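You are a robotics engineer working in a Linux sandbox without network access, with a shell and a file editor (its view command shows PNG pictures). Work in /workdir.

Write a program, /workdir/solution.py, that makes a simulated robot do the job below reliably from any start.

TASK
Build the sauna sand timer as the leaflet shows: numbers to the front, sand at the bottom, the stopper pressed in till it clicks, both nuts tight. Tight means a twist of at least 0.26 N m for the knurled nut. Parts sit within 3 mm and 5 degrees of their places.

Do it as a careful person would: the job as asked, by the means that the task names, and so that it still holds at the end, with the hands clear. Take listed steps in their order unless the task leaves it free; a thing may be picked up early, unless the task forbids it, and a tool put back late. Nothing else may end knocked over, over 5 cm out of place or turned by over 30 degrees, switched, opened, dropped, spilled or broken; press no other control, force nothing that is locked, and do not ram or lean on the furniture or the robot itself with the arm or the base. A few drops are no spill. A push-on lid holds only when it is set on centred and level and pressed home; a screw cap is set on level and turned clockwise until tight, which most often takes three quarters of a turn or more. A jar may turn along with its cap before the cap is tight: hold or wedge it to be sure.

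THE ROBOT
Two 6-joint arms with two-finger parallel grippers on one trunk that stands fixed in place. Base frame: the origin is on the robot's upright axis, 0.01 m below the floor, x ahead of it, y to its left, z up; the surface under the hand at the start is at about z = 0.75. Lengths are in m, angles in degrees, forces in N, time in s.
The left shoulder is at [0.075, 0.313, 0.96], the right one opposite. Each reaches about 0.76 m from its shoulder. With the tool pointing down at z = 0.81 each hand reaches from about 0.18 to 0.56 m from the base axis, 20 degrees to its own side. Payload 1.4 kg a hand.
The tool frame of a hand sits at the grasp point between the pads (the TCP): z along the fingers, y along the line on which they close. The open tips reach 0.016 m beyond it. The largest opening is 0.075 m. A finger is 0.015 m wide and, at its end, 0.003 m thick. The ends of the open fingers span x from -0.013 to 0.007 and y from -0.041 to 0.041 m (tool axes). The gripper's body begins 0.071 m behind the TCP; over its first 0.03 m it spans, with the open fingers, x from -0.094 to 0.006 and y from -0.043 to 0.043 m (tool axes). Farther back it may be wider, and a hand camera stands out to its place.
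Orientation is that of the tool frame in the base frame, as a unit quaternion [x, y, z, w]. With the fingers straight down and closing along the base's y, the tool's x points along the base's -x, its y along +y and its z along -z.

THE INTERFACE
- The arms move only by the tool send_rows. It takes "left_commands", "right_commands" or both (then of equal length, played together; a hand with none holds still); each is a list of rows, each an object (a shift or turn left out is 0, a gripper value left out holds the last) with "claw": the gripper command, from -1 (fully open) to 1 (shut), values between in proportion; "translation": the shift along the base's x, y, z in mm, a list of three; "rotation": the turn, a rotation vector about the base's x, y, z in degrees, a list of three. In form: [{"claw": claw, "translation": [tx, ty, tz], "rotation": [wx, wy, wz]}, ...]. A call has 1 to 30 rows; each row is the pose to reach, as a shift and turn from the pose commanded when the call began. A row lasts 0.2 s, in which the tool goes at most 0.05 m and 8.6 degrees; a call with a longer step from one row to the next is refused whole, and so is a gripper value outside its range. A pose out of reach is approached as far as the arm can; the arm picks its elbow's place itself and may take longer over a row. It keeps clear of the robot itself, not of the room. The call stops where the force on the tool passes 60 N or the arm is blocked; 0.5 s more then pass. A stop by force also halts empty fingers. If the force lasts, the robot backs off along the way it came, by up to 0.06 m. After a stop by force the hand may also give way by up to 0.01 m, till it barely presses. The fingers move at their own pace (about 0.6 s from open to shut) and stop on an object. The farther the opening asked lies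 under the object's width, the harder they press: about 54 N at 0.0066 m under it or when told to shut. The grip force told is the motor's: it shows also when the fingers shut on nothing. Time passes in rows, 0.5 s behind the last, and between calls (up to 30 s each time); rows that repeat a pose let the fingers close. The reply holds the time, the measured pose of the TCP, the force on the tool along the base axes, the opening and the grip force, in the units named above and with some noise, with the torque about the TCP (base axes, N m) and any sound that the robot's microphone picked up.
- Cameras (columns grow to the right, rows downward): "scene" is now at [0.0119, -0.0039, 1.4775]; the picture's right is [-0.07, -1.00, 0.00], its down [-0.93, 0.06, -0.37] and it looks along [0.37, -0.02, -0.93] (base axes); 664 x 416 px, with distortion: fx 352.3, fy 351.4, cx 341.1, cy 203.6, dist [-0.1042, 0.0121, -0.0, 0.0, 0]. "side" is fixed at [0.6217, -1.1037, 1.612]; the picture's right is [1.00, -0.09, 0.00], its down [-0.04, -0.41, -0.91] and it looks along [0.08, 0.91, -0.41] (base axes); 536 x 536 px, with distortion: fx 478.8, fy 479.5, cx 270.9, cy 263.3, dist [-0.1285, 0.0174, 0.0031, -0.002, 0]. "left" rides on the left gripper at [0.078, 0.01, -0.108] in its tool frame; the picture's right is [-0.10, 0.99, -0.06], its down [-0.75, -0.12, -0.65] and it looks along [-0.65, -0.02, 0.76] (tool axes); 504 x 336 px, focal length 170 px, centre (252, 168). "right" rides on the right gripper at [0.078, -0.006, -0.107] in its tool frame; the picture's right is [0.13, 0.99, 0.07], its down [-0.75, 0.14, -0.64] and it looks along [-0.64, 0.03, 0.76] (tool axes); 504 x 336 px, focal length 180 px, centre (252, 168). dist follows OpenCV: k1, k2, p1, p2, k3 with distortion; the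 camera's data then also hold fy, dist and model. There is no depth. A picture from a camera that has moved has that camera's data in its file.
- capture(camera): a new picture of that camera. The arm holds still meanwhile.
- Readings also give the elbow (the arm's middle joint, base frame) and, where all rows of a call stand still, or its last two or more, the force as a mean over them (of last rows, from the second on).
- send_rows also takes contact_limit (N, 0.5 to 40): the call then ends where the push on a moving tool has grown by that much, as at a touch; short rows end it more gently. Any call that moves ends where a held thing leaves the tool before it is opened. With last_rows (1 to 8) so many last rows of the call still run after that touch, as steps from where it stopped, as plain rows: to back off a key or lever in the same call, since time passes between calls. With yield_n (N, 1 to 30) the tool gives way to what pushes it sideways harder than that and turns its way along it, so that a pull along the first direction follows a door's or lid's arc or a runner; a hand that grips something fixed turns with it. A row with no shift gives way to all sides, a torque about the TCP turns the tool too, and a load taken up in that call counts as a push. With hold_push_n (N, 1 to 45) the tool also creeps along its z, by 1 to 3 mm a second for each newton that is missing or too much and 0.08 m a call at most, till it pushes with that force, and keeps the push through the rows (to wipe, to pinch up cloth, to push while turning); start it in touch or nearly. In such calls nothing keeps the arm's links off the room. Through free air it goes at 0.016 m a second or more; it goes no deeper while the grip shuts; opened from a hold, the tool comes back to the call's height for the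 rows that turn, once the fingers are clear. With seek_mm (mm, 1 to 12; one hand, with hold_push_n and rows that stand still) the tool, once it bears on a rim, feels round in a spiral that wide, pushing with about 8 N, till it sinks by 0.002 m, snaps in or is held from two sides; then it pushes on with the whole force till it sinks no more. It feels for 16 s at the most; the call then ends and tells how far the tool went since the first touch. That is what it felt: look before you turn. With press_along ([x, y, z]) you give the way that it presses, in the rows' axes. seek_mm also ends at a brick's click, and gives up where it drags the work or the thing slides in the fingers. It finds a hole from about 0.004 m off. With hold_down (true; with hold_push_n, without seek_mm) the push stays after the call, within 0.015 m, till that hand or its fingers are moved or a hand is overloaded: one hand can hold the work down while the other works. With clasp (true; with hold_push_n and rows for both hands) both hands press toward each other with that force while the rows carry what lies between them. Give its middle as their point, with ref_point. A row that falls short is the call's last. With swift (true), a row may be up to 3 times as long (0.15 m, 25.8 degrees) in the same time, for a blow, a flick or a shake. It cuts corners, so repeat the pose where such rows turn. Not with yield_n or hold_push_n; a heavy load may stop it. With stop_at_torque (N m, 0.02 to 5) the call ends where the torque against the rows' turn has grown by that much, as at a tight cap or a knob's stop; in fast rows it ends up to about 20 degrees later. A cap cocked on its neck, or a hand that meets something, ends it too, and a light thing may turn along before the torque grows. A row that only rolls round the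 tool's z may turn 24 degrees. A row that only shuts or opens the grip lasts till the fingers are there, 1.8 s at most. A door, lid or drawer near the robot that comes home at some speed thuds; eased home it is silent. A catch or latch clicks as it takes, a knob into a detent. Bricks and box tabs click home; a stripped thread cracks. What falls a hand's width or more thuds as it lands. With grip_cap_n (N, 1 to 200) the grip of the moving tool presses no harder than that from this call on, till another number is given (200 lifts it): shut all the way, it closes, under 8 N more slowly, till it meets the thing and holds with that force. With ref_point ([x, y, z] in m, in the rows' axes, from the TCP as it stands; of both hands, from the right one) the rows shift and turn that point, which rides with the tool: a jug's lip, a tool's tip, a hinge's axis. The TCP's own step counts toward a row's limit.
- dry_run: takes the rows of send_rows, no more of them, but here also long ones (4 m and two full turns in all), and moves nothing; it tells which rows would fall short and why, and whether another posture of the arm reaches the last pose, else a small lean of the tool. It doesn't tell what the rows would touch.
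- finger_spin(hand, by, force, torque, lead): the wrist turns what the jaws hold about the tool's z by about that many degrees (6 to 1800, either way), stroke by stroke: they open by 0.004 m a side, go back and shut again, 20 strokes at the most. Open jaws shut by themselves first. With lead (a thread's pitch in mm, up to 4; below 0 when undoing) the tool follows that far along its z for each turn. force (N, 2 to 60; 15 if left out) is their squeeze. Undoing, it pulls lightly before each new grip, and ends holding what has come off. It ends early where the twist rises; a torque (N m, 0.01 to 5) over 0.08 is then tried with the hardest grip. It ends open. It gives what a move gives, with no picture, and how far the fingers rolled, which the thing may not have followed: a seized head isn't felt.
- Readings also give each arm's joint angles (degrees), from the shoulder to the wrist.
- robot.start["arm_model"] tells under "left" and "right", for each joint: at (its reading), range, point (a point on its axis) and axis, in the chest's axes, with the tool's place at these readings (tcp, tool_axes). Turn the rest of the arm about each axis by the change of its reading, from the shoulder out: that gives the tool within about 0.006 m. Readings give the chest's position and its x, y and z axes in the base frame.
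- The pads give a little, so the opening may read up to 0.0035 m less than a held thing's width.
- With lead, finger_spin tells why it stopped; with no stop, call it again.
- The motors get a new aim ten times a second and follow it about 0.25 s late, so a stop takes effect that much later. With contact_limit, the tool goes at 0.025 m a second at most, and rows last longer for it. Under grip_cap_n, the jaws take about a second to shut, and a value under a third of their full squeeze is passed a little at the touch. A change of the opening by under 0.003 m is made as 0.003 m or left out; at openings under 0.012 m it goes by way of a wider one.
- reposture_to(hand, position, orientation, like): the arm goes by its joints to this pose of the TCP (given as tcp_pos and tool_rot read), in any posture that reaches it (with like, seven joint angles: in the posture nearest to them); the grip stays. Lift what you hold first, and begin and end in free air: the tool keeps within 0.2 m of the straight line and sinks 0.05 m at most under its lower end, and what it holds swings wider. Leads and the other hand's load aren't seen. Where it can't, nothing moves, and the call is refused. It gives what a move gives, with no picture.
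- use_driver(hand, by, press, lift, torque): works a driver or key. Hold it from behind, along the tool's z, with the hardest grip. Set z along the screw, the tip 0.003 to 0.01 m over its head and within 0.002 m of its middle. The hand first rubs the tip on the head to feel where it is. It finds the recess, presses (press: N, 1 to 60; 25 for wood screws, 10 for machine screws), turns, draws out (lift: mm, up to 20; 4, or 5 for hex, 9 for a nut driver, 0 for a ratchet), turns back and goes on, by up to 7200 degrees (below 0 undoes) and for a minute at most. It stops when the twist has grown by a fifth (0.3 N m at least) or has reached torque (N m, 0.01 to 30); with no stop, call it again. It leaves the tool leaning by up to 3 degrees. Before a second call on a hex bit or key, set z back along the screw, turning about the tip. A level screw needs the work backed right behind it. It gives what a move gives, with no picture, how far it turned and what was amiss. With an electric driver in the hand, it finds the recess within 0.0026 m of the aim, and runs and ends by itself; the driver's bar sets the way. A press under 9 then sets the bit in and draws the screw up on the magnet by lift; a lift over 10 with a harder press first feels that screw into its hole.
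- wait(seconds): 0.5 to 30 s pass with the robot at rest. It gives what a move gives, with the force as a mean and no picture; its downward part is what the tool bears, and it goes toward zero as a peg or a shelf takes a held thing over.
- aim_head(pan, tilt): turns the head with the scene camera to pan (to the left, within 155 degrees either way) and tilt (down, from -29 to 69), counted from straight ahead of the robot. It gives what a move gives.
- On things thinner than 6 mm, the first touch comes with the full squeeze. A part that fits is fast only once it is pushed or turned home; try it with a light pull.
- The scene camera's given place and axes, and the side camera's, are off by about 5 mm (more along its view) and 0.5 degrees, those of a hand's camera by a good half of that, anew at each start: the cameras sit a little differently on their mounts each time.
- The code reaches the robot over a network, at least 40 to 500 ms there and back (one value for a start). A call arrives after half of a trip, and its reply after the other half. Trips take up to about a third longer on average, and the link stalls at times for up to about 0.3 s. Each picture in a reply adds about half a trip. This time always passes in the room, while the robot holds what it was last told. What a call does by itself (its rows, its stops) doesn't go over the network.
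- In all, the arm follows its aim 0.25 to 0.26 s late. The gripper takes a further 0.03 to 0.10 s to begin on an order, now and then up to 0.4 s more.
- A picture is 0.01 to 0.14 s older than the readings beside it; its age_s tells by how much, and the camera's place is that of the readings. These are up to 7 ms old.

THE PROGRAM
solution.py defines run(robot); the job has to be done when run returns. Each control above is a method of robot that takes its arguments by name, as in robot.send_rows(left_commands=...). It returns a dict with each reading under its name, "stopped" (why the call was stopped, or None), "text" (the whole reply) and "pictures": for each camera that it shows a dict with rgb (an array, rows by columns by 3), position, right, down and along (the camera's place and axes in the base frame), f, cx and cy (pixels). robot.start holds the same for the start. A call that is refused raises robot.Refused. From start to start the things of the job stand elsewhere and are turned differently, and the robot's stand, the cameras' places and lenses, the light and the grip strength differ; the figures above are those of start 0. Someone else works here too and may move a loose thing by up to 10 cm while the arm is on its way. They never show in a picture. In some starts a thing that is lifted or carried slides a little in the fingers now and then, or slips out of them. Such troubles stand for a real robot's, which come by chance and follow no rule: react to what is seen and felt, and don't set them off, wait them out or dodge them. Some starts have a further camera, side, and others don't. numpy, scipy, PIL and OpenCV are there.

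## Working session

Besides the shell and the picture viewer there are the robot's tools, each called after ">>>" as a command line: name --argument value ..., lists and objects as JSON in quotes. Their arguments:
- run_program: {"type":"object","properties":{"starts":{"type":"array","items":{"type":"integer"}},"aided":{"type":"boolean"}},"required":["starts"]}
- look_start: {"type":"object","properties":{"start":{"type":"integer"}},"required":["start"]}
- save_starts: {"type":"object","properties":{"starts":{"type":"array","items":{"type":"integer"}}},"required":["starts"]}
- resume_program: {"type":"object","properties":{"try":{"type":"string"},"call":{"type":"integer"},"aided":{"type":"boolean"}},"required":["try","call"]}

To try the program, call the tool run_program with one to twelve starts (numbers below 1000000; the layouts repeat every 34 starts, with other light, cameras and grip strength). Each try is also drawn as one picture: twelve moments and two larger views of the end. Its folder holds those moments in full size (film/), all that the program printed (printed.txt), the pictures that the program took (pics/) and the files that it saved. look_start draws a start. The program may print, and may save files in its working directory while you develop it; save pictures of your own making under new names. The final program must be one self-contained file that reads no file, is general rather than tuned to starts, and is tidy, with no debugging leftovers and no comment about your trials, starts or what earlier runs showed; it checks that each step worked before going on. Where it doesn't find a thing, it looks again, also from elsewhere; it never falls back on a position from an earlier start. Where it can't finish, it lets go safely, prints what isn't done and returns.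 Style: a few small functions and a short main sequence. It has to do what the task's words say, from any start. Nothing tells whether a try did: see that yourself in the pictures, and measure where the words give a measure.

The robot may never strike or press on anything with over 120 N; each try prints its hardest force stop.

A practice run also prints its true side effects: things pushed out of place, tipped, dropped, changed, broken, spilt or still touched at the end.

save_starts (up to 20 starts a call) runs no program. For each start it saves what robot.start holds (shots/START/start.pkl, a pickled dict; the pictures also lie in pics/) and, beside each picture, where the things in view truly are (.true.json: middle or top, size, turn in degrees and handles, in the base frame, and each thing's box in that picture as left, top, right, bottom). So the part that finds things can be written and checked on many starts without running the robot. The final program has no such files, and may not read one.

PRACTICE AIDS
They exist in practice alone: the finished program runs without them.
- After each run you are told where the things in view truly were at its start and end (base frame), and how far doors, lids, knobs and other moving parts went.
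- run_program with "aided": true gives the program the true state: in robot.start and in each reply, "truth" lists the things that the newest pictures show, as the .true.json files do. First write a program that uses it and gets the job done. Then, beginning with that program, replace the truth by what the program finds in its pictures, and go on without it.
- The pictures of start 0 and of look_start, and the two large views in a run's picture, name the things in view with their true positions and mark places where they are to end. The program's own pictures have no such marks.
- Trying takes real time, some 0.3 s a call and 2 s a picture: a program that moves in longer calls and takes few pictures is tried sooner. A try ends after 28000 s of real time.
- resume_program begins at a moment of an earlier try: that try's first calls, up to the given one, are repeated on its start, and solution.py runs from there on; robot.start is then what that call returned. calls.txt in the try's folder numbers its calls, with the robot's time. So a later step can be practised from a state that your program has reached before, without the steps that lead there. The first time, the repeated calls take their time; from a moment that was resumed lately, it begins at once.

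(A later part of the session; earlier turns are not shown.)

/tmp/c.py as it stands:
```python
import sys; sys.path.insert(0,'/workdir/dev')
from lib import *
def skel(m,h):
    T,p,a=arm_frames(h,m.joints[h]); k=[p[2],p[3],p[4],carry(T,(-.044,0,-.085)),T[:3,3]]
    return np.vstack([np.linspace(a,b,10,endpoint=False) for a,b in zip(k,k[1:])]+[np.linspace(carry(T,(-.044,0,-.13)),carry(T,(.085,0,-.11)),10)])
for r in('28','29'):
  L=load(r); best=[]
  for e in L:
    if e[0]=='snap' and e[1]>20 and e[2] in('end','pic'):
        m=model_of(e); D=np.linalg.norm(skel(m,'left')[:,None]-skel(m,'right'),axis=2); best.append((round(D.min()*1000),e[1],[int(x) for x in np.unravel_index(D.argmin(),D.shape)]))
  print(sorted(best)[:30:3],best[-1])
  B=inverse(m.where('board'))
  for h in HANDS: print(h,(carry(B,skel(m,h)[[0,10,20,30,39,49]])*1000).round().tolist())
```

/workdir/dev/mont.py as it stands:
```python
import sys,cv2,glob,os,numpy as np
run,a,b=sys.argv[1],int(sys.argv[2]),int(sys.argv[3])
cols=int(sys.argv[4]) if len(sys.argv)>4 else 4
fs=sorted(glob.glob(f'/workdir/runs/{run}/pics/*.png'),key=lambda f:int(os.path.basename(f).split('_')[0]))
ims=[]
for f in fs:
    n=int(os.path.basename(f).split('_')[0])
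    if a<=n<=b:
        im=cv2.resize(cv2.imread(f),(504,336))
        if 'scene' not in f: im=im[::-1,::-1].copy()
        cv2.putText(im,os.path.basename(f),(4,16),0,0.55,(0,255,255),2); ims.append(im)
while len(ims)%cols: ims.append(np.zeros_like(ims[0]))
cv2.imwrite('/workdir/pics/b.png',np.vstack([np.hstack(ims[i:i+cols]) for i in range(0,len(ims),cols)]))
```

View /workdir/pics/b.png

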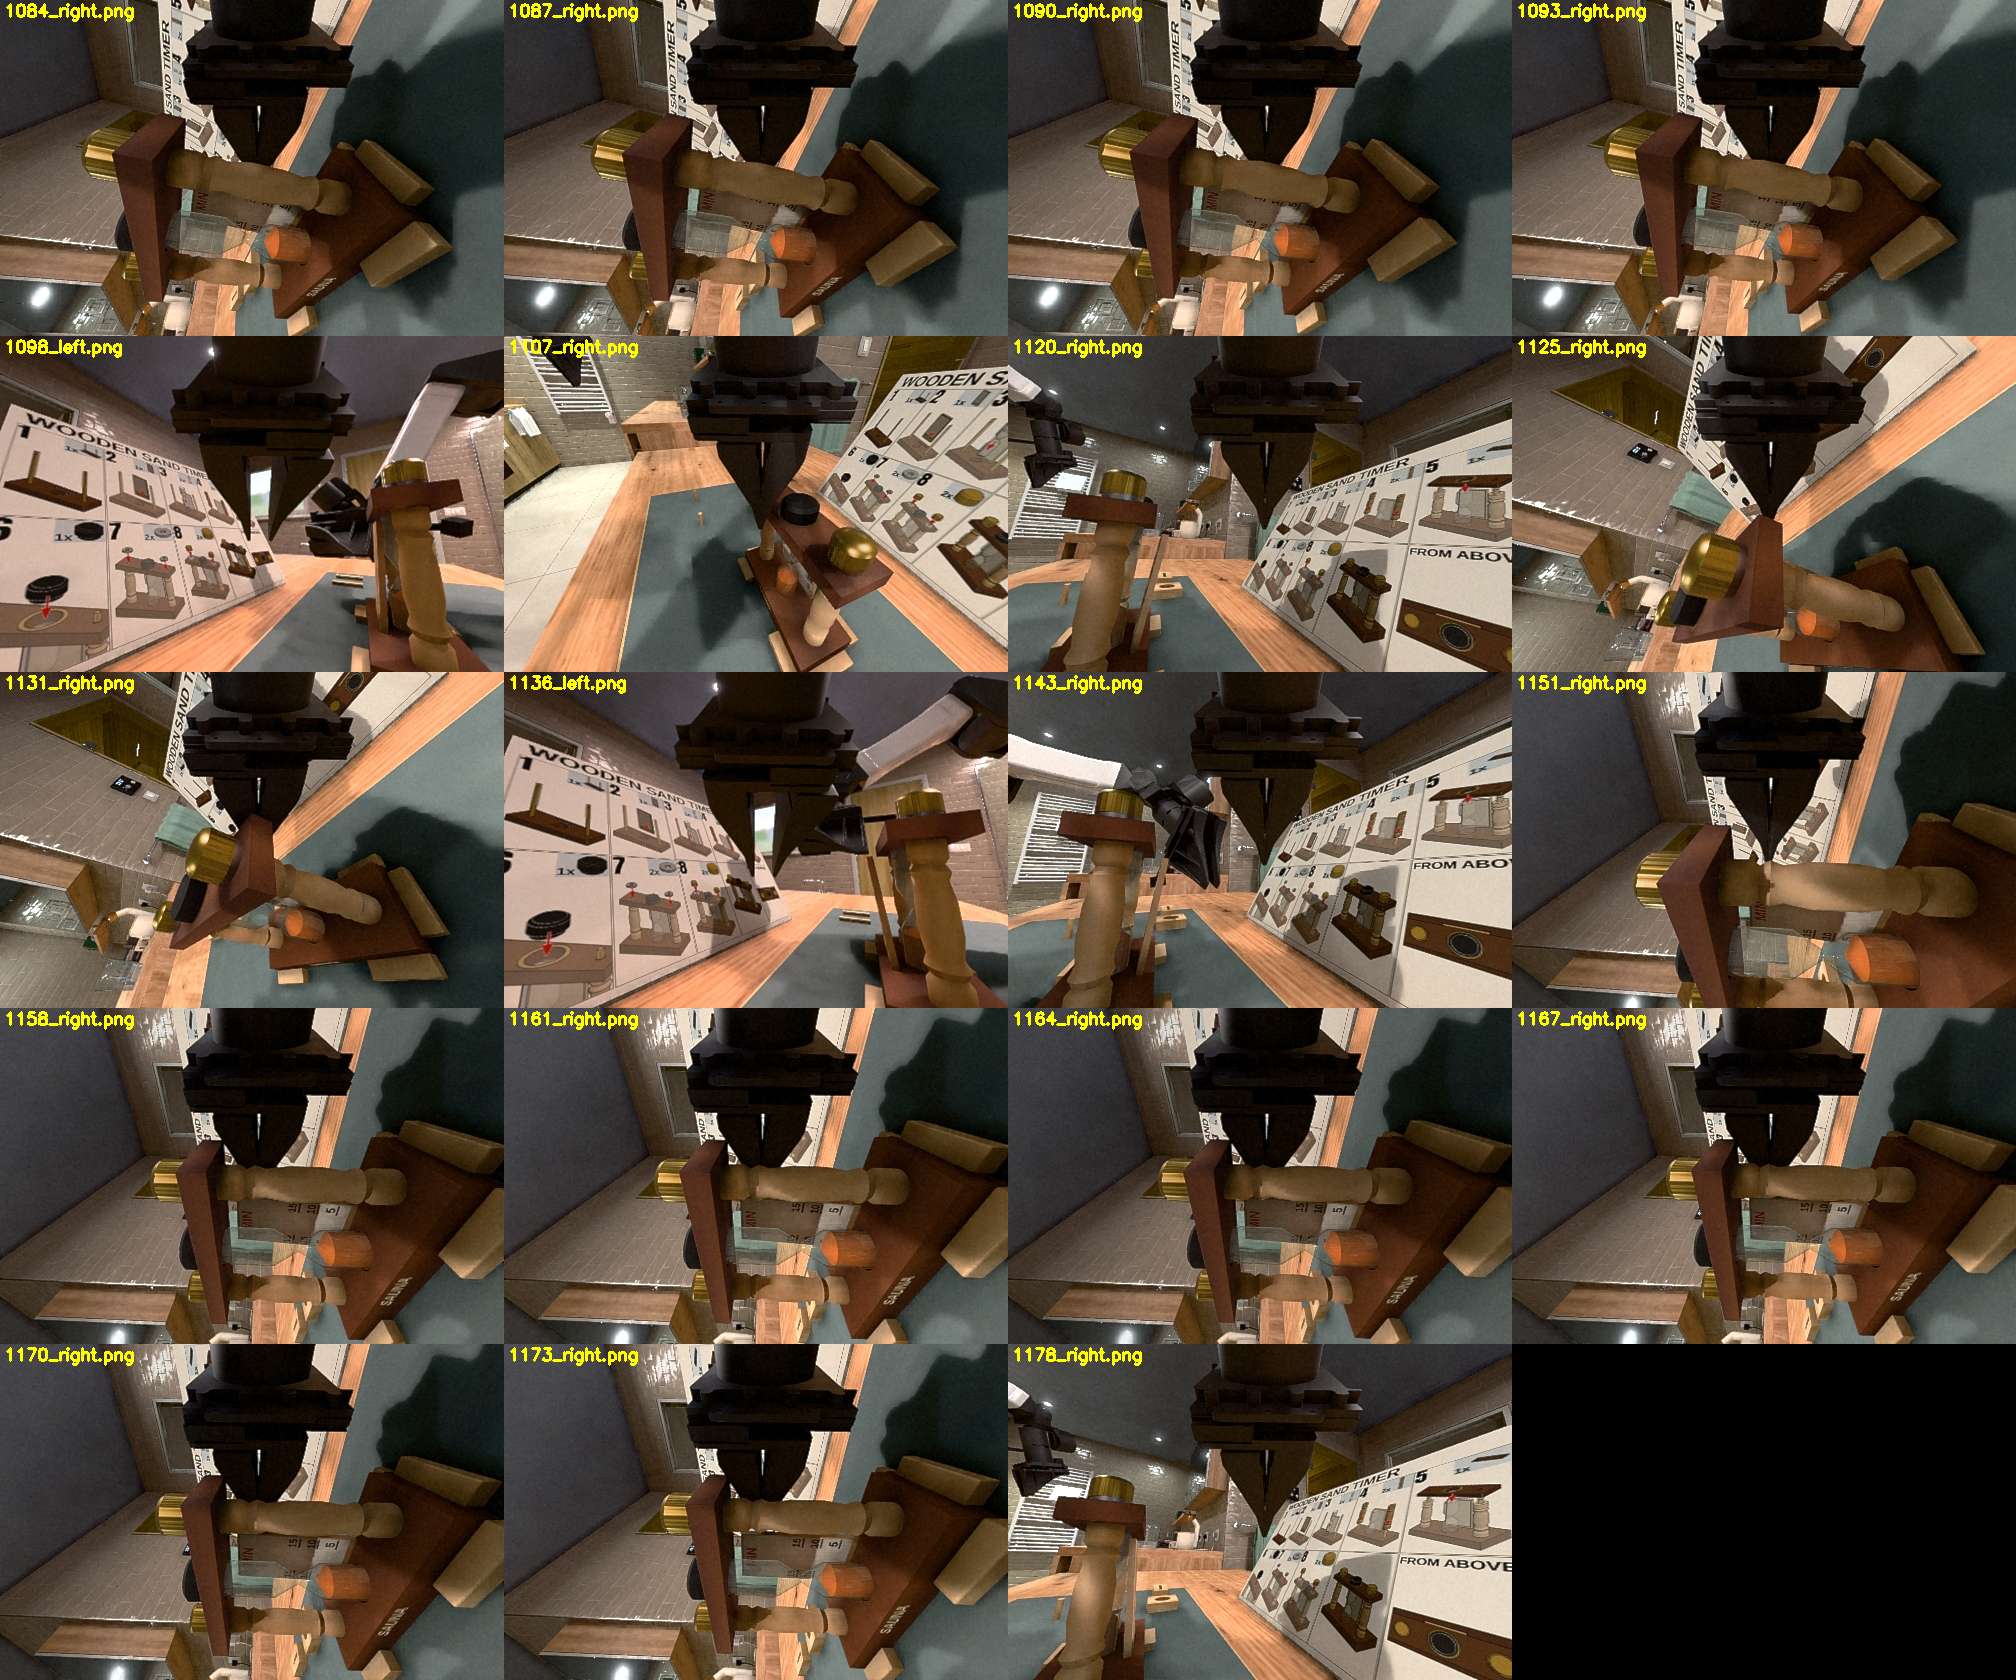

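```bash
cd /workdir; grep -n "^def \|^class " solution.py | sed -n 30,200p | tr '\n' ' '; echo; awk '/^def prodding_pose/,/^def steepest/' solution.py | head -80
```

```text
334:def palm_shape(): 339:def camera_shape(): 343:def leaflet_shape(): 378:def sample(image, uv): 386:class Picture: 480:def doubt(across, up, tilt, yaw): 485:def adjoint(T): 493:def blocked(eye, points, planes): 503:def crowded(outline): 511:def without(outline, dropped): 515:class Model: 805:def kind(name): 809:def grid(half_x, half_y, step): 814:def off_board(model, points): 819:def shown(model, picture, name, points): 827:def edge_lengths(model, pictures, name): 836:def sighting(model, pictures, name): 842:def is_seen(model, pictures, name): 846:def is_gone(model, pictures, name): 850:def find_mat(model, picture): 861:def fitted(model, picture, names): 872:def align(model, picture, unsure=()): 888:def refit(model, pictures, name, doubts): 896:def closeness(tints, tint, spread): 900:def likeness(model, picture, name, level): 918:def resting_doubt(name): 924:def on_its_side(name): 928:def resting_poses(name): 935:def suitability(model, picture, like, name, T, shifts=np.zeros((1, 3)), blur=0.7): 950:def is_free(model, name, T): 957:def candidates(model, picture, like, name, rests, near, within): 972:def locate(model, pictures, name, near, within): 1016:def ease(model, hand, T): 1023:def trust(model, hand, T): 1029:def hand_pieces(opening): 1033:def bones(model, hand, T): 1039:def route(model, hand, T, height, back=0.0): 1063:class Room: 1155:def line(A, B, step): 1161:class Rig: 1347:def find_board(rig): 1363:def calibrate(rig, hand): 1378:def survey(rig): 1447:def place_of(model, name, height=0.0): 1452:def rim_height(model, name): 1457:def is_in_place(model, name): 1463:def way_in(model, name): 1470:def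 way_down(at, short=0.0): 1474:def spins_of(name): 1479:def easiest(room, grips, way, width): 1500:def is_lying(model, name): 1504:def holds_of(model, name): 1512:def grips_at(model, name, way): 1527:def placing_grips(model, name): 1533:def best_of_both(taking, leaving): 1539:def direct_grip(model, name): 1543:def is_pegged(model): 1547:def resting_spots(model, name): 1571:def stopovers(model, name): 1581:def choose_grip(model, name): 1595:def best_spin(model, name, way): 1603:def choose_stopover(model, name, last_resort): 1613:def steepest_pose(model, point): 1625:def covering_pose(model, hand, point, works): 1639:def prodding_pose(model, way): 1660:def view_pose(model, hand, name, targets, along, works=()): 1688:def longest_stroke(model, name): 1719:def follow_shift(model, pictures, name, doubts): 1730:def confirm(rig, pictures, name, doubts): 1736:def on_mat(model, name): 1741:def bring_camera(rig, name, targets, along): 1750:def come_close(rig, name, along): 1755:def hiding_places(model, name): 1767:def search_for(rig, name, overview): 1786:def take_stock(rig, wanted): 1799:def read_scale(rig): 1814:def squared_up(held, opening): 1821:def look_in_hand(rig, name, cameras): 1845:def clear_height(model, hand, T): 1851:def take(rig, name): 1887:def cover(rig, hand, name, works): 1904:def watch(rig, name, poses): 1923:def lower(rig, name, goal, depth): 1942:def setback(rig, message): 1948:def slides_home(rig, name, spin): 1965:def start_thread(rig, name): 1982:def goes_in(rig, name, spin, offset): 1995:def feel_in(rig, name, spin, cameras): 2023:def let_go(rig, name): 2031:def set_down(rig, name, landing=7 * MM): 2050:def insert(rig, name, spin): 2072:def put_up_prop(rig): 2084:def mount(rig, name): 2115:def make_finger(rig, hand): 2121:def check_seat(rig, hand, name): 2130:def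 check_washer(rig, name): 2138:def press(rig, name): 2164:def run_down(rig, hand, name, stroke, limit): 2180:def wind_up(rig, hand, name, friction): 2194:def tighten(rig, name): 2232:def lean_of_scale(rig, hand): 2247:def prod_scale(rig, way, enough): 2264:def rock_back(rig): 2284:def straighten(rig, name): 2298:def faces_front(rig): 2303:def check_scale(rig, name): 2324:def back_off(rig): 2340:def fit(rig, name, finish): 2354:def parts_astray(rig): 2363:def leave(rig): 2374:def run(robot): 
def prodding_pose(model, way):
    """A hand, and the pose from the scale's place in which its shut fingers touch the back (1) or the front (-1)."""
    place, options = place_of(model, "scale"), []
    for hand, side in SIDE.items():
        room = Room(model, hand, ignore=(*HANDS, "scale"))
        for height, yaw, pitch in itertools.product((55, 75, 90), range(18, 103, 6), (0, 15, 30, 45)):
            T = tool_pose(np.array((-19 * side, 0, height)) * MM * model.size, (90 - yaw * side) * DEG, pitch * DEG)
            T = T @ turn(2, -side * np.pi / 2 if way > 0 else 0) @ pose((0, 0, -0.014))
            x, y, z = carry(T, FINGER_CLOUD).T / model.size
            T = pose((0, way * (2.5 * MM - min(way * y[(np.abs(x) < 0.026) & (z < 0.106)])) * model.size, 0)) @ T
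            touch, ready = place @ T, place @ pose((0, way * STAND_OFF, 0)) @ T
            score = min(ease(model, hand, touch), ease(model, hand, ready))
            if score > 0:
                score = min(score, 0.2 + room.gap(touch, 0) / 0.008, room.gap(ready, 0) / 0.015)
                options.append((score * trust(model, hand, touch), hand, T))
    score, hand, T = max(options, key=score_of, default=(0, None, None))
    if score <= 0:
        raise Trouble("no finger reaches the scale")
    return hand, T


def view_pose(model, hand, name, targets, along, works=()):
    """A pose from which the hand's camera sees points at a part along a line, clear of the other hand's work."""
    room, model, worker = Room(model, hand), model.copy(), OTHER[hand]
    fixtures = [other for other in KIT if other not in PARTS or model.parents[other] != "board"]
    for T in works:
        room.add_hand(T, model.opening[worker] + max(PLAYS))
        model.joints[worker] = model.joints_for(worker, T)[0]
    focus, lens, views = np.mean(targets, 0), model.values[hand + " lens"][:3, 3], []
    distances = [d for d in (0.14, 0.17, 0.21, 0.27, 0.35) if d > 2.2 * np.linalg.norm(targets - focus, axis=1).max()]
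    for yaw, slope, distance, aside, above in itertools.product(
            range(-100, 101, 15), (12, 32, 52), distances, (-33, 0, 33), (5, 22)):
        sight = tool_pose(focus, yaw * DEG, slope * DEG)[:3, 2]
        eye = focus - distance * sight
        T = tool_pose(eye, (yaw + aside) * DEG, (slope + 40 - above) * DEG) @ pose(-lens)
        views.append((abs(unit(along) @ sight) / distance, eye, T))
    best = (0.0, None)
    for bound, eye, T in sorted(views, key=score_of, reverse=True):
        if bound <= best[0]:
            break
        if ease(model, hand, T) > 0.2 and room.gap(T, model.opening[hand]) > 0.025:
            model.joints[hand] = model.joints_for(hand, T)[0]
            in_sight = np.mean(~model.hidden(eye, targets, ignore=[name, *fixtures]))
            score = bound * in_sight ** 2 * trust(model, hand, T)
            if score > best[0] and room.way_to(T):
                best = (score, T)
    return best


def longest_stroke(model, name):
    """The hand that can turn a nut farthest in one go, and its poses from the nut's foot, clockwise."""
    place, strokes = pose(place_of(model, name)[:3, 3]), []
    for hand, pitch in itertools.product(HANDS, range(82, 10, -8)):
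        room = Room(model, hand, ignore=(*HANDS, name))
        poses = [tool_pose(UP * 0.0115, yaw * DEG, pitch * DEG) @ inverse(PINCH)
                 for yaw in range(180, -181, -STROKE_STEP)]
        for free, run in itertools.groupby(poses, key=lambda T: ease(model, hand, lifted(place, 0.02) @ T) > 0.3
                                           and room.gap(place @ T, NUT_OPENING) > 0.003):
            run = list(run)
            strokes.append((free * (len(run) - 1) * np.sqrt(pitch) * trust(model, hand, place @ run[0]), hand, run))
    score, hand, stroke = max(strokes, key=score_of)
    if not score:
        raise Trouble(f"no hand can turn {name}")
    return hand, stroke


# ---------------------------------------------------------------- taking parts

SLIPS = [np.array([slide * MM, 0.5 * MM, slide * MM, 3 * DEG, 8 * DEG, 2 * DEG]) for slide in (4, 12)]
SKEW = doubt(0, 0, 0, 4)
GRASP_DOUBT = np.array([1 * MM, 0.7 * MM, 1 * MM, 0.7 * DEG, 1.0 * DEG, 0.7 * DEG])
IN_PLANE = np.array([1, 1, 1, 0.3, 1, 0.3])
LIFT, DIP, THIN, SKID = 40 * MM, 3 * MM, 6.5 * MM, 1.7 * MM
GOLDEN_ANGLE = 137.5 * DEG
STEADYING, PULL = 3.0, 2.7
NUDGED = doubt(0.5, 0, 0, 0.4)
SETTLING = doubt(1, 5, 2, 1)
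REGIONS = np.array([(x, y, 0) for x in (-0.52, -0.26, 0, 0.26, 0.52) for y in (-0.11, 0.09)])
```

```bash
python /workdir/dev/mont.py 073_start303 1179 1300 4
```

```text
(no output)
```

View /workdir/pics/b.png

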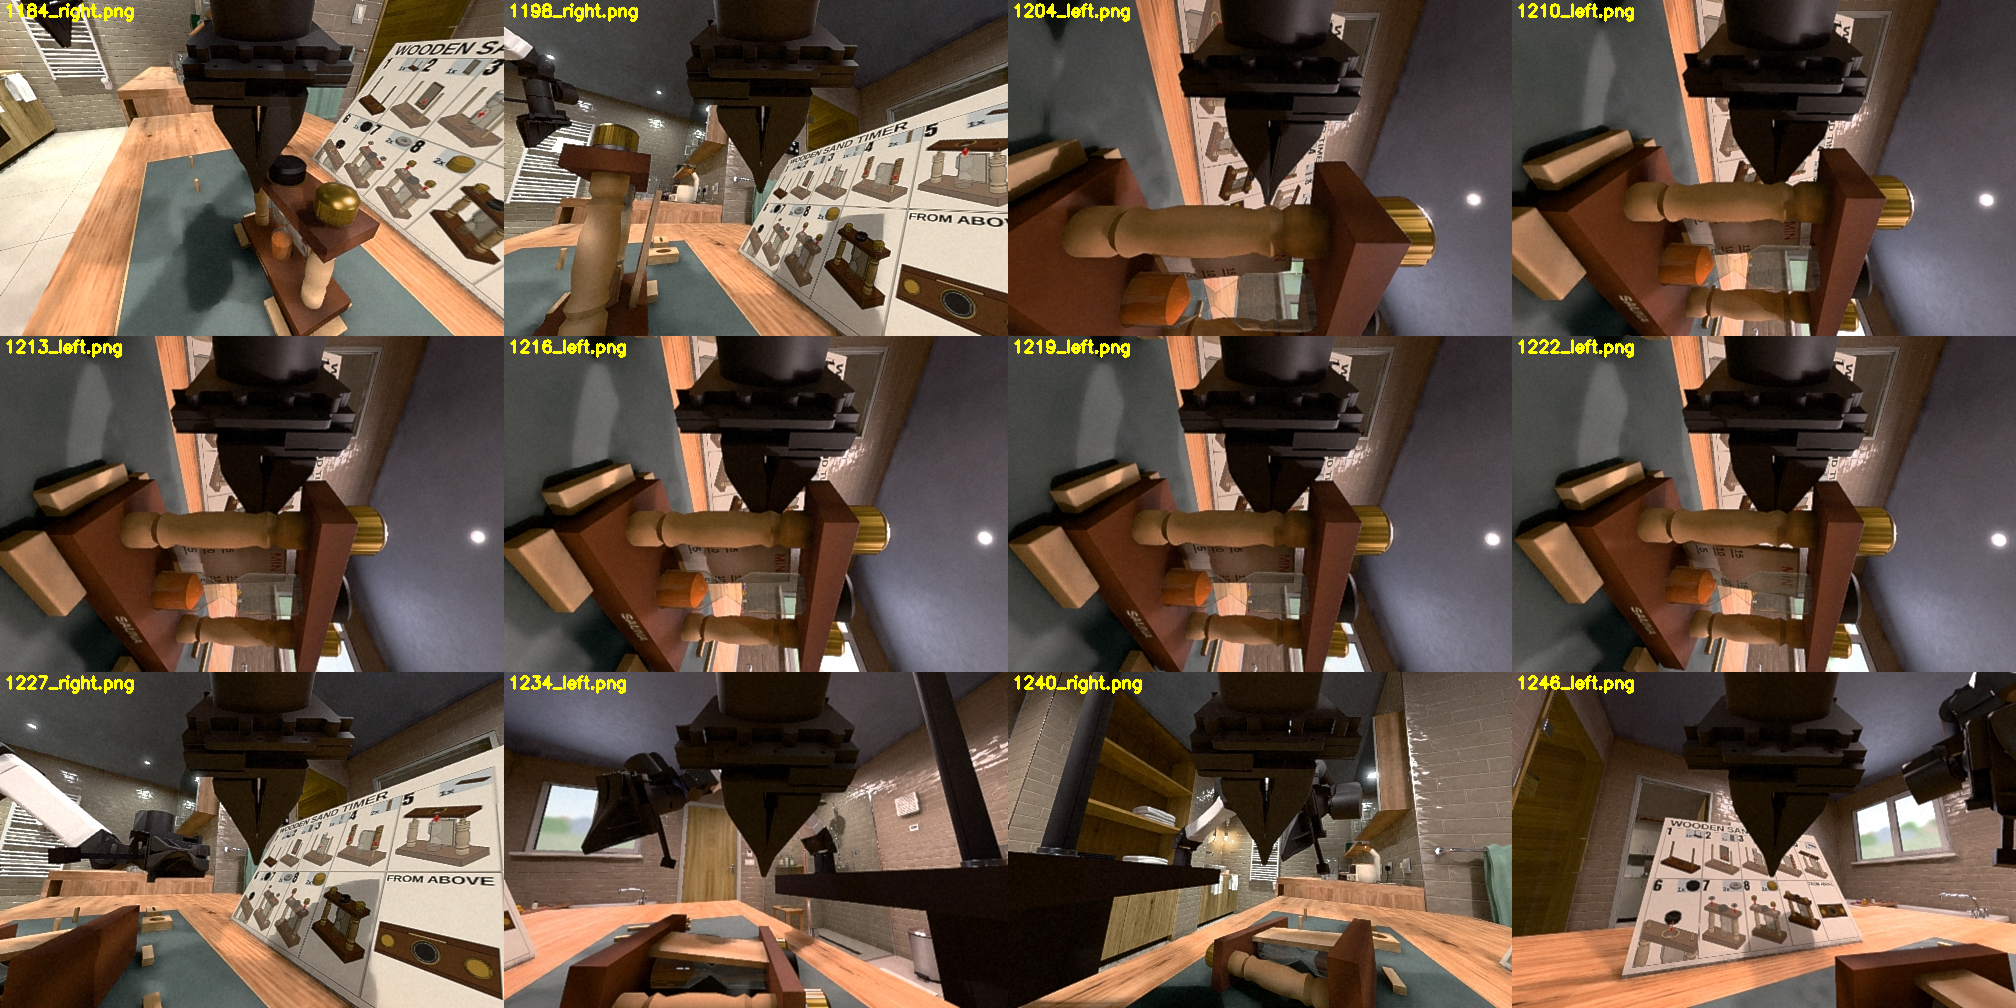

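```bash
cd /workdir; sed -n 1010,1346p solution.py
```

```text
HANDS_APART = 0.03
OFF_CHEST = 0.35
SAG = 0.006
PLAYS = (0.016, 0.008, 0.024)


def ease(model, hand, T):
    """From 0 at the edge of the arm's reach to 1 well inside it; below 0 out of reach."""
    joints, spare = model.joints_for(hand, T)
    slack = np.minimum(joints - JOINT_LOW, JOINT_HIGH - joints) - np.array([4, 4, 4, 4, 15, 4]) * DEG
    return min(1.0, (spare - 0.006) / 0.04, slack.min() / (12 * DEG))


def trust(model, hand, T):
    """1 for a pose unlike those at which things went wrong, and about half as much for each that it is like."""
    steps = [to_step(inverse(bad) @ T) / doubt(40, 40, 20, 20) for bad in model.mishaps[hand]]
    return np.prod([1 - 0.5 * np.exp(-0.5 * step @ step) for step in steps])


def hand_pieces(opening):
    return [(PALM, np.eye(4)), (CAMERA, np.eye(4))] + [(FINGER[s], pose((0, s * opening / 2, 0))) for s in (1, -1)]


def bones(model, hand, T):
    """Points along the middle of the forearm and wrist."""
    elbow, forearm_end, wrist = arm_frames(hand, model.joints_for(hand, T)[0])[1][2:5]
    return np.vstack([np.linspace(elbow, forearm_end, 9), np.linspace(forearm_end, wrist, 4)])


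def route(model, hand, T, height, back=0.0):
    """A way through the joints to a pose, that rises to a height, draws back and eases round its corners."""
    def drawn_back(at, distance):
        return pose(distance * unit((arm_root(hand) - carry(at, -WRIST_TO_TCP)) * (1, 1, 0))) @ at

    def joints(at):
        lacking = max(0.0, 0.006 - model.joints_for(hand, at)[1])
        return model.joints_for(hand, drawn_back(at, 1.5 * lacking))[0].clip(JOINT_LOW + 3 * DEG, JOINT_HIGH - 3 * DEG)

    def raised(at):
        rise = max(0, height - at[2, 3])
        return pose((np.clip(OFF_CHEST - at[0, 3], 0, rise / 2), 0, rise)) @ at

    start, path = model.where(hand), []
    up, over = raised(start), raised(T)
    stops = [start, up, drawn_back(up, back), drawn_back(over, back), over, T]
    for leg, (A, B) in enumerate(zip(stops, stops[1:])):
        a, b = joints(A), joints(B)
        length = max(np.linalg.norm((B - A)[:3, 3]) / 0.03, np.abs(b - a).max() / (7 * DEG))
        shares = eased(int(length + 2 * min(1, length) + 0.99))
        path += [a + share * (b - a) if leg == 2 else joints(between(A, B, share)) for share in shares]
    return path or [joints(T)]


class Room:
    """All that a hand could run into, as points."""

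    def __init__(self, model, hand, ignore=()):
        self.model, self.hand, self.floor = model, hand, model.where("board")[2, 3] - 1 * MM
        self.to_board = inverse(model.where("board"))
        names = [n for n in KIT if n in model.values and n not in ignore and model.parents[n] != hand]
        clouds = [carry(model.where(n), KIT[n].cloud * model.size) for n in names]
        self.points = np.vstack([*clouds, carry(model.where("board"), LEAFLET.cloud), CHEST.cloud])
        self.padding, self.tree = np.zeros(len(self.points)), KDTree(self.points)
        if OTHER[hand] not in ignore:
            self.add_hand(model.where(OTHER[hand]), model.opening[OTHER[hand]])

    def add_hand(self, T, opening):
        skin = bones(self.model, OTHER[self.hand], T)[:, None] + np.vstack([np.eye(3), -np.eye(3)]) * ARM_RADIUS
        self.points = np.vstack([self.points, *skin, *(carry(T @ at, s.cloud) for s, at in hand_pieces(opening))])
        self.padding = np.append(self.padding, np.full(len(self.points) - len(self.padding), HANDS_APART))
        self.tree = KDTree(self.points)

    def over_ground(self, points):
        """How far points keep from the board, and from the table round it."""
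        heights, aside = points[:, 2] - self.floor, off_board(self.model, carry(self.to_board, points))
        return np.where(aside > 0, aside.clip(heights, heights + BOARD_THICKNESS * MM * self.model.size), heights).min()

    def gap(self, T, opening, load=None):
        """The room round the hand at this pose, up to 30 mm. A load is a part's name and its pose in the hand."""
        points = carry(inverse(T), self.points)
        distances, nearest = self.tree.query(bones(self.model, self.hand, T), distance_upper_bound=0.12)
        gap = min(0.03, (distances - self.padding.take(nearest, mode="clip")).min() - ARM_RADIUS)
        for shape, at in hand_pieces(opening):
            spare = 0.0 if shape in FINGER.values() else 0.006
            local = points - at[:3, 3]
            near = beyond(shape.bounds, local) - self.padding < gap + spare
            gap = min(gap, self.over_ground(carry(T @ at, shape.corners)) - spare,
                      (shape.gaps(local[near]) - self.padding[near]).min(initial=1) - spare)
        if load:
            local = carry(inverse(load[1]), points) / self.model.size
            gap = min(gap, beyond(KIT[load[0]].bounds, local).min(),
                      self.over_ground(carry(T @ load[1], KIT[load[0]].cloud)))
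        return gap

    def best_opening(self, T, width):
        """The most room that fingers can have which are open round some width, and their opening for it."""
        best = (-1.0, width)
        for opening in np.minimum(np.add(PLAYS, width), FULL_OPENING):
            best = max(best, (self.gap(T, opening), opening))
            if not -0.01 < best[0] < 0.007:
                break
        return best

    def way_to(self, T, load=None):
        """The shortest way to a pose that keeps well clear of everything, or else clearest; None if there is none."""
        model, hand = self.model, self.hand

        def gap(at):
            return self.gap(lifted(at, -SAG), model.opening[hand], load)

        def crowding(path, limit):
            total = 0.0
            for joints in np.linspace([model.joints[hand]] + path[:-1], path, 3, endpoint=False).reshape(-1, 6)[::-1]:
                at = model.hand_at(hand, joints)
                free = gap(at)
                wanted = min(0.022, *(least + 0.3 * np.linalg.norm(at[:3, 3] - end) for end, least in ends))
                total += max(0.0, wanted - free)
                if total >= limit or free < min(0.006, *(least for _, least in ends)):
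                    return np.inf
            return total

        if self.gap(T, model.opening[hand], load) < -0.003:
            return None
        ends, best = [(end[:3, 3], gap(end) - 0.003) for end in (model.where(hand), T)], (np.inf, None)
        for back, height in itertools.product((0, 0.08), self.floor + np.arange(0.05, 0.4, 0.04)):
            path = route(model, hand, T, height, back)
            best = min(best, (crowding(path, best[0]), path), key=score_of)
            if best[0] < 0.003:
                break
        return best[1]


# ---------------------------------------------------------------- moving and looking

EMPTY = 0.0015
TOUCH, RESTING = 2.0, 3.2
STIFFNESS = np.array([80, 78, 80, 14, 10, 10])
FRICTION = np.array([0.22, 0.7, 0.62, 0.7, 0.45, 0.4]) * DEG
SWERVE = np.array([-0.7, -0.3, 0, 0, -1.5, -1.5]) * DEG
# Row by row: the share of a hop's height and of its swerve that is left.
HOP = ((1, 1), (1, 1), (1, 0.55), (0.95, 0.22), (0.7, 0.05), (0.47, 0), (0.3, 0), (0.16, 0), (0.06, 0), (0, 0), (0, 0))
HOP_HEIGHT = 0.012
PARKED = {hand: tool_pose((0.3, 0.53 * SIDE[hand], 1.0), 30 * SIDE[hand] * DEG, 70 * DEG) for hand in HANDS}


def line(A, B, step):
    """Poses from A to B, without A, a step or four degrees apart."""
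    length = max(np.linalg.norm((B - A)[:3, 3]) / step, np.linalg.norm(turn_between(A, B)) / (4 * DEG))
    return [between(A, B, share) for share in np.linspace(0, 1, int(length) + 2)[1:]]


class Rig:
    """The robot together with the model. All poses are true ones, not the readings."""

    def __init__(self, robot):
        self.robot, self.model, self.told = robot, Model(), {}
        self.parked, self.trim = set(), dict.fromkeys(HANDS, 0)
        self.grasp = self.taken_from = None
        self.took_firmly = self.holds_firmly = self.heard_click = self.after_mishap = False
        self.take_in(robot.start)
        self.aim = dict(self.told)

    def take_in(self, reply):
        self.reply = reply
        self.heard_click |= bool(re.search("heard:.*(snap|click)", reply["text"]))
        for hand in HANDS:
            axes = Rotation.from_quat(reply[hand + "_tool_rot"]).as_matrix()
            self.told[hand] = pose(reply[hand + "_tcp_pos"], axes)
            self.model.read(hand, self.told[hand], reply[hand + "_gripper_width"])

    def call(self, control, **arguments):
        try:
            self.take_in(control(**arguments))
        except self.robot.Refused as refusal:
            raise Trouble(f"a move was refused: {refusal}") from refusal

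    def force(self, hand):
        return np.array(self.reply[hand + "_ft_force"])

    def twist(self, hand, name):
        """The torque with which a part resists being turned clockwise."""
        lever = (self.model.where(hand) - self.model.where(name))[:3, 3]
        return self.reply[hand + "_ft_torque"][2] + np.cross(lever, self.force(hand))[2]

    def leaning(self, hand, joints, tip):
        """How far each joint has to be told to go on for a point of the hand to press straight down with 1 N."""
        T, points, axes = arm_frames(hand, joints + self.model.joint_errors(hand))
        return -np.cross(axes, (T @ tip)[:3, 3] - points) @ self.model.root_error(hand)[2, :3] / STIFFNESS

    def load(self, hand):
        """The part in a hand and its pose there, if any."""
        return next(((n, self.model.values[n]) for n in KIT if self.model.parents.get(n) == hand), None)

    def picture(self, camera):
        picture = Picture(camera, self.robot.capture(camera=camera)["pictures"][camera])
        if camera in HANDS and camera + " lens" not in self.model.values:
            self.model.put(camera + " lens", inverse(self.told[camera]) @ picture.told_pose,
                           doubt(2.5, 3.5, 0.35, 0.35), camera)
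        return picture

    def look(self, *cameras, unsure=()):
        self.take_in(self.robot.wait(seconds=0.5))
        pictures = [self.picture(camera) for camera in cameras]
        for picture in pictures:
            align(self.model, picture, unsure)
        return pictures

    def send(self, hand, aims, claw=None, **options):
        """Sends poses as rows, with more rows between those that lie too far apart, and then works the fingers."""
        poses = []
        for A, B in zip([self.aim[hand]] + aims, aims):
            count = int(max(np.linalg.norm((B - A)[:3, 3]) / 0.048, np.linalg.norm(turn_between(A, B)) / (8.2 * DEG)))
            poses += [between(A, B, share) for share in np.linspace(0, 1, count + 2)[1:]]
        poses = [pose(T[:3, 3].round(4), T[:3, :3]) for T in poses]
        for first in range(0, len(poses), 20):
            chunk, start = poses[first:first + 20], self.aim[hand]
            rows = [{"translation": ((T - start)[:3, 3] / MM).tolist(),
                     "rotation": (turn_between(start, T) / DEG).tolist()} for T in chunk]
            if claw is not None:
                rows.append({**rows[-1], "claw": claw})
            self.call(self.robot.send_rows, **{hand + "_commands": rows}, **options)
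            self.aim[hand] = chunk[-1]
            if self.reply["stopped"]:
                self.aim[hand] = self.told[hand]
                raise Trouble(self.reply["stopped"])
            if "out of reach" in self.reply["text"]:
                self.stay(hand)
                raise Trouble(f"the {hand} hand fell short")

    def stay(self, hand):
        """Tells a hand to be where it is, so that rows count from a known pose again."""
        self.aim[hand] = self.told[hand]
        self.call(self.robot.reposture_to, hand=hand, position=self.reply[hand + "_tcp_pos"],
                  orientation=self.reply[hand + "_tool_rot"], like=self.reply[hand + "_joint angles"])

    def drive(self, hand, path, **options):
        self.parked.discard(hand)
        self.send(hand, [arm_frames(hand, joints)[0] for joints in path], **options)

    def reaches(self, hand, T, margin=1.5):
        """Whether a pose leaves the arm so many millimetres of its length and so many degrees in each joint."""
        joints, spare = self.model.joints_for(hand, T)
        return spare > margin * MM and np.minimum(joints - JOINT_LOW, JOINT_HIGH - joints).min() > margin * DEG

    def follow(self, hand, poses, **options):
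        if not all(self.reaches(hand, T) for T in poses):
            raise Trouble(f"the {hand} hand can't reach there")
        self.drive(hand, [self.model.joints_for(hand, T)[0] for T in poses], **options)

    def guide(self, hand, poses, push, **options):
        """Leads the hand through poses in spite of its friction, while it presses straight down by some newtons."""
        path = np.array([self.model.joints_for(hand, T)[0] for T in poses])
        path += FRICTION * np.tanh(np.diff(path, axis=0, prepend=path[:1]) / (0.2 * DEG))
        self.follow(hand, [self.model.hand_at(hand, q + push * self.leaning(hand, q, PINCH)) for q in path], **options)

    def command(self, hand):
        """Where the hand would be if it had no friction and touched nothing."""
        return self.model.hand_at(hand, joint_angles(hand, self.aim[hand])[0])

    def slide(self, hand, T, step=0.01):
        self.follow(hand, line(self.command(hand), T, step))

    def rise(self, hand, height):
        """Goes straight up by so much, or as far as the arm reaches. Gives how far short of that it was held."""
        start = self.model.where(hand)
        way = (lifted(start, height * share) for share in eased(3 + int(height / 0.006)))
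        way = [start, *itertools.takewhile(lambda T: self.reaches(hand, T, 2.5), way)]
        self.guide(hand, way, -0.5)
        return (way[-1] - self.model.where(hand))[2, 3]

    def nudge(self, hand, shift):
        start, shares = self.command(hand), np.linspace(0, 1, 2 + int(np.sqrt(np.linalg.norm(shift) / (0.7 * MM))))
        self.follow(hand, [pose(shift * np.sin(share * np.pi / 2)) @ start for share in shares[1:]])

    def hop(self, hand, T):
        """Comes down on a pose with each joint from a set side, so that friction stops it by a known amount short."""
        model = self.model
        model.backlash[hand] = np.sign(SWERVE) * BACKLASH
        low, high = (model.joints_for(hand, lifted(T, height))[0] for height in (0, HOP_HEIGHT))
        friction = np.sign(high - low + SWERVE) * FRICTION
        end = low - friction + self.trim[hand]
        path = [end + height * (high - low) + swerve * (SWERVE + 2.3 * friction) for height, swerve in HOP]
        if model.where(hand)[2, 3] < T[2, 3] + HOP_HEIGHT / 2:
            path.insert(0, model.joints[hand] + (high - low) / 2 + friction)
        self.follow(hand, [model.hand_at(hand, joints) for joints in path])
        model.backlash[hand] = np.sign(SWERVE) * BACKLASH

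    def settle(self, hand, tip, goal, within, landing=0.0):
        """Brings a frame that rides with the hand to a pose, and learns how far off the joints stop.

        It also does if the hand comes to rest on something, up to `landing` above that pose.
        """
        model, T, short = self.model, goal @ inverse(tip), 0.0
        for leeway in np.linspace(1, 2.2, 7):
            self.hop(hand, lifted(T, short))
            miss, push = (model.where(hand) @ tip - goal)[:3, 3], self.force(hand)[2]
            short = np.clip(miss[2], short, landing) if push > RESTING else short
            error = model.joints_for(hand, lifted(T, short))[0] - model.joints[hand]
            self.trim[hand] = self.trim[hand] + error * (0.6 if np.any(self.trim[hand]) else 0.9)
            if np.all(np.abs(miss - short * UP) < within * leeway):
                return
            if np.abs(self.trim[hand]).max() > 3 * DEG or push > 2 * RESTING and miss[2] - short > 3 * MM:
                break
        raise Trouble(f"the {hand} hand is held back")

    def travel(self, hand, T):
        path = Room(self.model, hand).way_to(T, self.load(hand))
        if not path:
            raise Trouble(f"the {hand} hand has no clear way")
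        self.trim[hand] = 0
        self.drive(hand, path)

    def park(self, *hands):
        for hand in hands:
            if hand not in self.parked:
                self.travel(hand, PARKED[hand])
                self.parked.add(hand)

    def open(self, hand, opening):
        if abs(opening - self.model.opening[hand]) > 3 * MM:
            self.send(hand, [self.told[hand]], claw=max(-1.0, 1 - 2 * opening / FULL_OPENING))

    def shut(self, hand, squeeze):
        self.send(hand, [self.told[hand]], claw=1.0, grip_cap_n=squeeze)


# ---------------------------------------------------------------- the first look round

# Where on the board the kit keeps each part (mm), and how far from there to look first.
HOMES = {
    "glass": ((*GLASS_HOLDER, 2), 10), "scale": ((*SCALE_HOLDER, 1), 45), "crossbar": ((245, 97, 8), 45),
    "washer 1": ((*WASHER_PEGS[0], 8), 10), "washer 2": ((*WASHER_PEGS[1], 8), 10),
    "spindle 1": ((*SPINDLE_PEGS[1], 0), 45), "spindle 2": ((*SPINDLE_PEGS[0], 0), 45),
    "stopper": ((140, -40, 0), 80), "nut 1": ((260, -85, 0), 110), "nut 2": ((260, -85, 0), 110),
}
```

```bash
cd /workdir/dev; cp -r ../src ../src_073 2>/dev/null || cp -r src src_073; cp ../solution.py ../solution_073.py; ls . .. | tr '\n' ' '; cat build.py c.py; cat t_sc.py; cat ed.py
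```

```text
.: a5.py a5b.py brief.sh build.py c.py cal.py cal2.py cmp.py d.py dbg.py e1.py ed.py endm.py err.py f.py fing.py fing2.py g.py gaps.py geom.py h.py hand.py jerr.py jerr2.py jl.py jq.py kin.py kp.py leans.py lib.py loc.pkl m1.py m1c.py m2.py m3.py m4.py mk_held.py mk_loc.py mk_scale.py mk_wash.py mont.py near.py p1.py p2.py par.json path.py pnp.py q.py q1.py reach.py rect.py s1.py scale_looks.pkl sfm.py show.py sights.py slim.py strip.py t1.py t2.py t3.py t4.py t5.py t6.py t7.py t_al.py t_all.py t_b2.py t_bar.py t_batch.py t_board.py t_cal.py t_cb.py t_cb2.py t_cb3.py t_cb4.py t_chain.py t_conf.py t_cover.py t_face.py t_fh.py t_find.py t_free.py t_held.py t_held2.py t_held3.py t_jolt.py t_lab.py t_lie.py t_lift.py t_lift2.py t_loc.py t_loc2.py t_low.py t_low2.py t_ms.py t_own.py t_pad.py t_plan.py t_prod.py t_pull.py t_q.py t_read.py t_replay.py t_sc.py t_sh.py t_shift.py t_tap.py t_ticks.py t_wash.py t_x.py t_z.py ticks.pkl tr.py tt.py u.py v_a.py v_lab.py v_min.py v_sp.py v_tick.py wind.py x1.py x10.py x11.py x12.py x13.py x2.py x3.py x4.py x5.py x6.py x7.py x8.py x9.py xlib.py zoom.py  ..: dev old pics runs shots solution.py solution_073.py src src_045 src_054 src_055 src_057 src_059 src_062 src_064 src_067 src_068 src_069 src_071 src_072 src_073 start0 summ.py summ2.py # build.py [final] | [extra.py] [resume RUN CALL [RUN CALL ...]]
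import sys,glob,pickle,zlib,base64,re
a=sys.argv[1:]; s=''.join(open(f).read() for f in sorted(glob.glob('/workdir/src/*.py')))
if 'final' in a:
    s=re.sub(r'^ *say\(.*\n','',s,flags=re.M).rstrip()+'\n'
else:
    for f in a:
        if f.endswith('.py'): s+='\n'+open(f).read()
    st={}
    if 'resume' in a:
      r=a[a.index('resume')+1:]
      for run,c in zip(r[::2],r[1::2]):
        L=pickle.load(open(f'/workdir/runs/{run}/log.pkl','rb'))
        e=[x for x in L if x[0]=='snap' and x[1]==int(c) and x[2] not in('send','pic')] or [x for x in L if x[0]=='snap' and x[1]==int(c)]
        clock=[x[4]['clock'] for x in L if x[0]=='call' and x[1]<=int(c) and 'clock' in x[4]][-1]
        st[clock]=base64.b64encode(zlib.compress(pickle.dumps((e[-1][1],e[-1][3],e[-1][4])))).decode(); print('state',e[-1][2],clock); del L
    s+=f'\n_STATE={st!r}\n_TRACE="survey mount take insert press tighten search_for read_scale confirm set_down locate back_off straighten rock_back prod_scale come_close".split()\n'+open('/workdir/dev/dbg.py').read()
open('/workdir/solution.py','w').write(s); compile(s,'s','exec')
MINUTES = 110; TROUBLES = 12
# at the first tap of each insertion of the scale: what the model had wrong, and how many taps it took
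from lib import *
np.set_printoptions(precision=1,suppress=True)
for r in sorted(glob.glob(f'/workdir/runs/{sys.argv[1]}_*')):
    r=r.split('/')[-1]; L=load(r); txt=open(f'/workdir/runs/{r}/log.txt').read()
    for part in txt.split('> insert scale')[1:]:
        part=re.split(r'! insert|placed',part)[0]; taps=[int(c) for c in re.findall(r'\[(\d+)\] tap',part)]
        if not taps: continue
        c=taps[0]-1; m=rig_at(L,c,'send').model; h=m.parents['scale']
        tr={t['name']:t for e in L if e[0]=='call' and c-8<e[1]<=c for t in e[4].get('truth') or []}
        if 'timer base' not in tr: tr['timer base']=next((t for e in L if e[0]=='call' for t in e[4].get('truth') or [] if t['name']=='timer base'),None)
        s,b=tr['minute scale'],tr['timer base']; B=m.where('base'); T=m.where('scale','base')
        true=(np.array(s['centre'])-b['centre'])@B[:3,:3]; mod=carry(T,KIT['scale'].middle*m.size)
        print(r[1:3],r[9:],c,f"taps {len(taps)} st {part.count('STUCK')}",h[0],'f' if m.opening[h]<.01 else 'e',round(np.degrees(np.arcsin(-m.where(h)[2,2]))),'err',((true-mod)/MM)[:2],'yaw',(s['yaw']-b['yaw']+90)%180-90,'%.1f'%(heading(T)/DEG),'tilt',s['tilt'],'%.1f'%(np.arccos(T[2,2])/DEG))
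def sub(f,a,b):
    f='/workdir/src/'+[x for x in __import__('os').listdir('/workdir/src') if f in x][0] if '/' not in f else f
    s=open(f).read(); assert s.count(a)==1,(f,s.count(a),a); open(f,'w').write(s.replace(a,b))
def redef(f,start,end,new):
    "replaces from the text `start` up to (not including) the text `end`"
    f='/workdir/src/'+[x for x in __import__('os').listdir('/workdir/src') if f in x][0]
    s=open(f).read(); assert s.count(start)==1,(f,s.count(start),start); i=s.index(start); j=s.index(end,i+1) if end else len(s); open(f,'w').write(s[:i]+new+s[j:])
```

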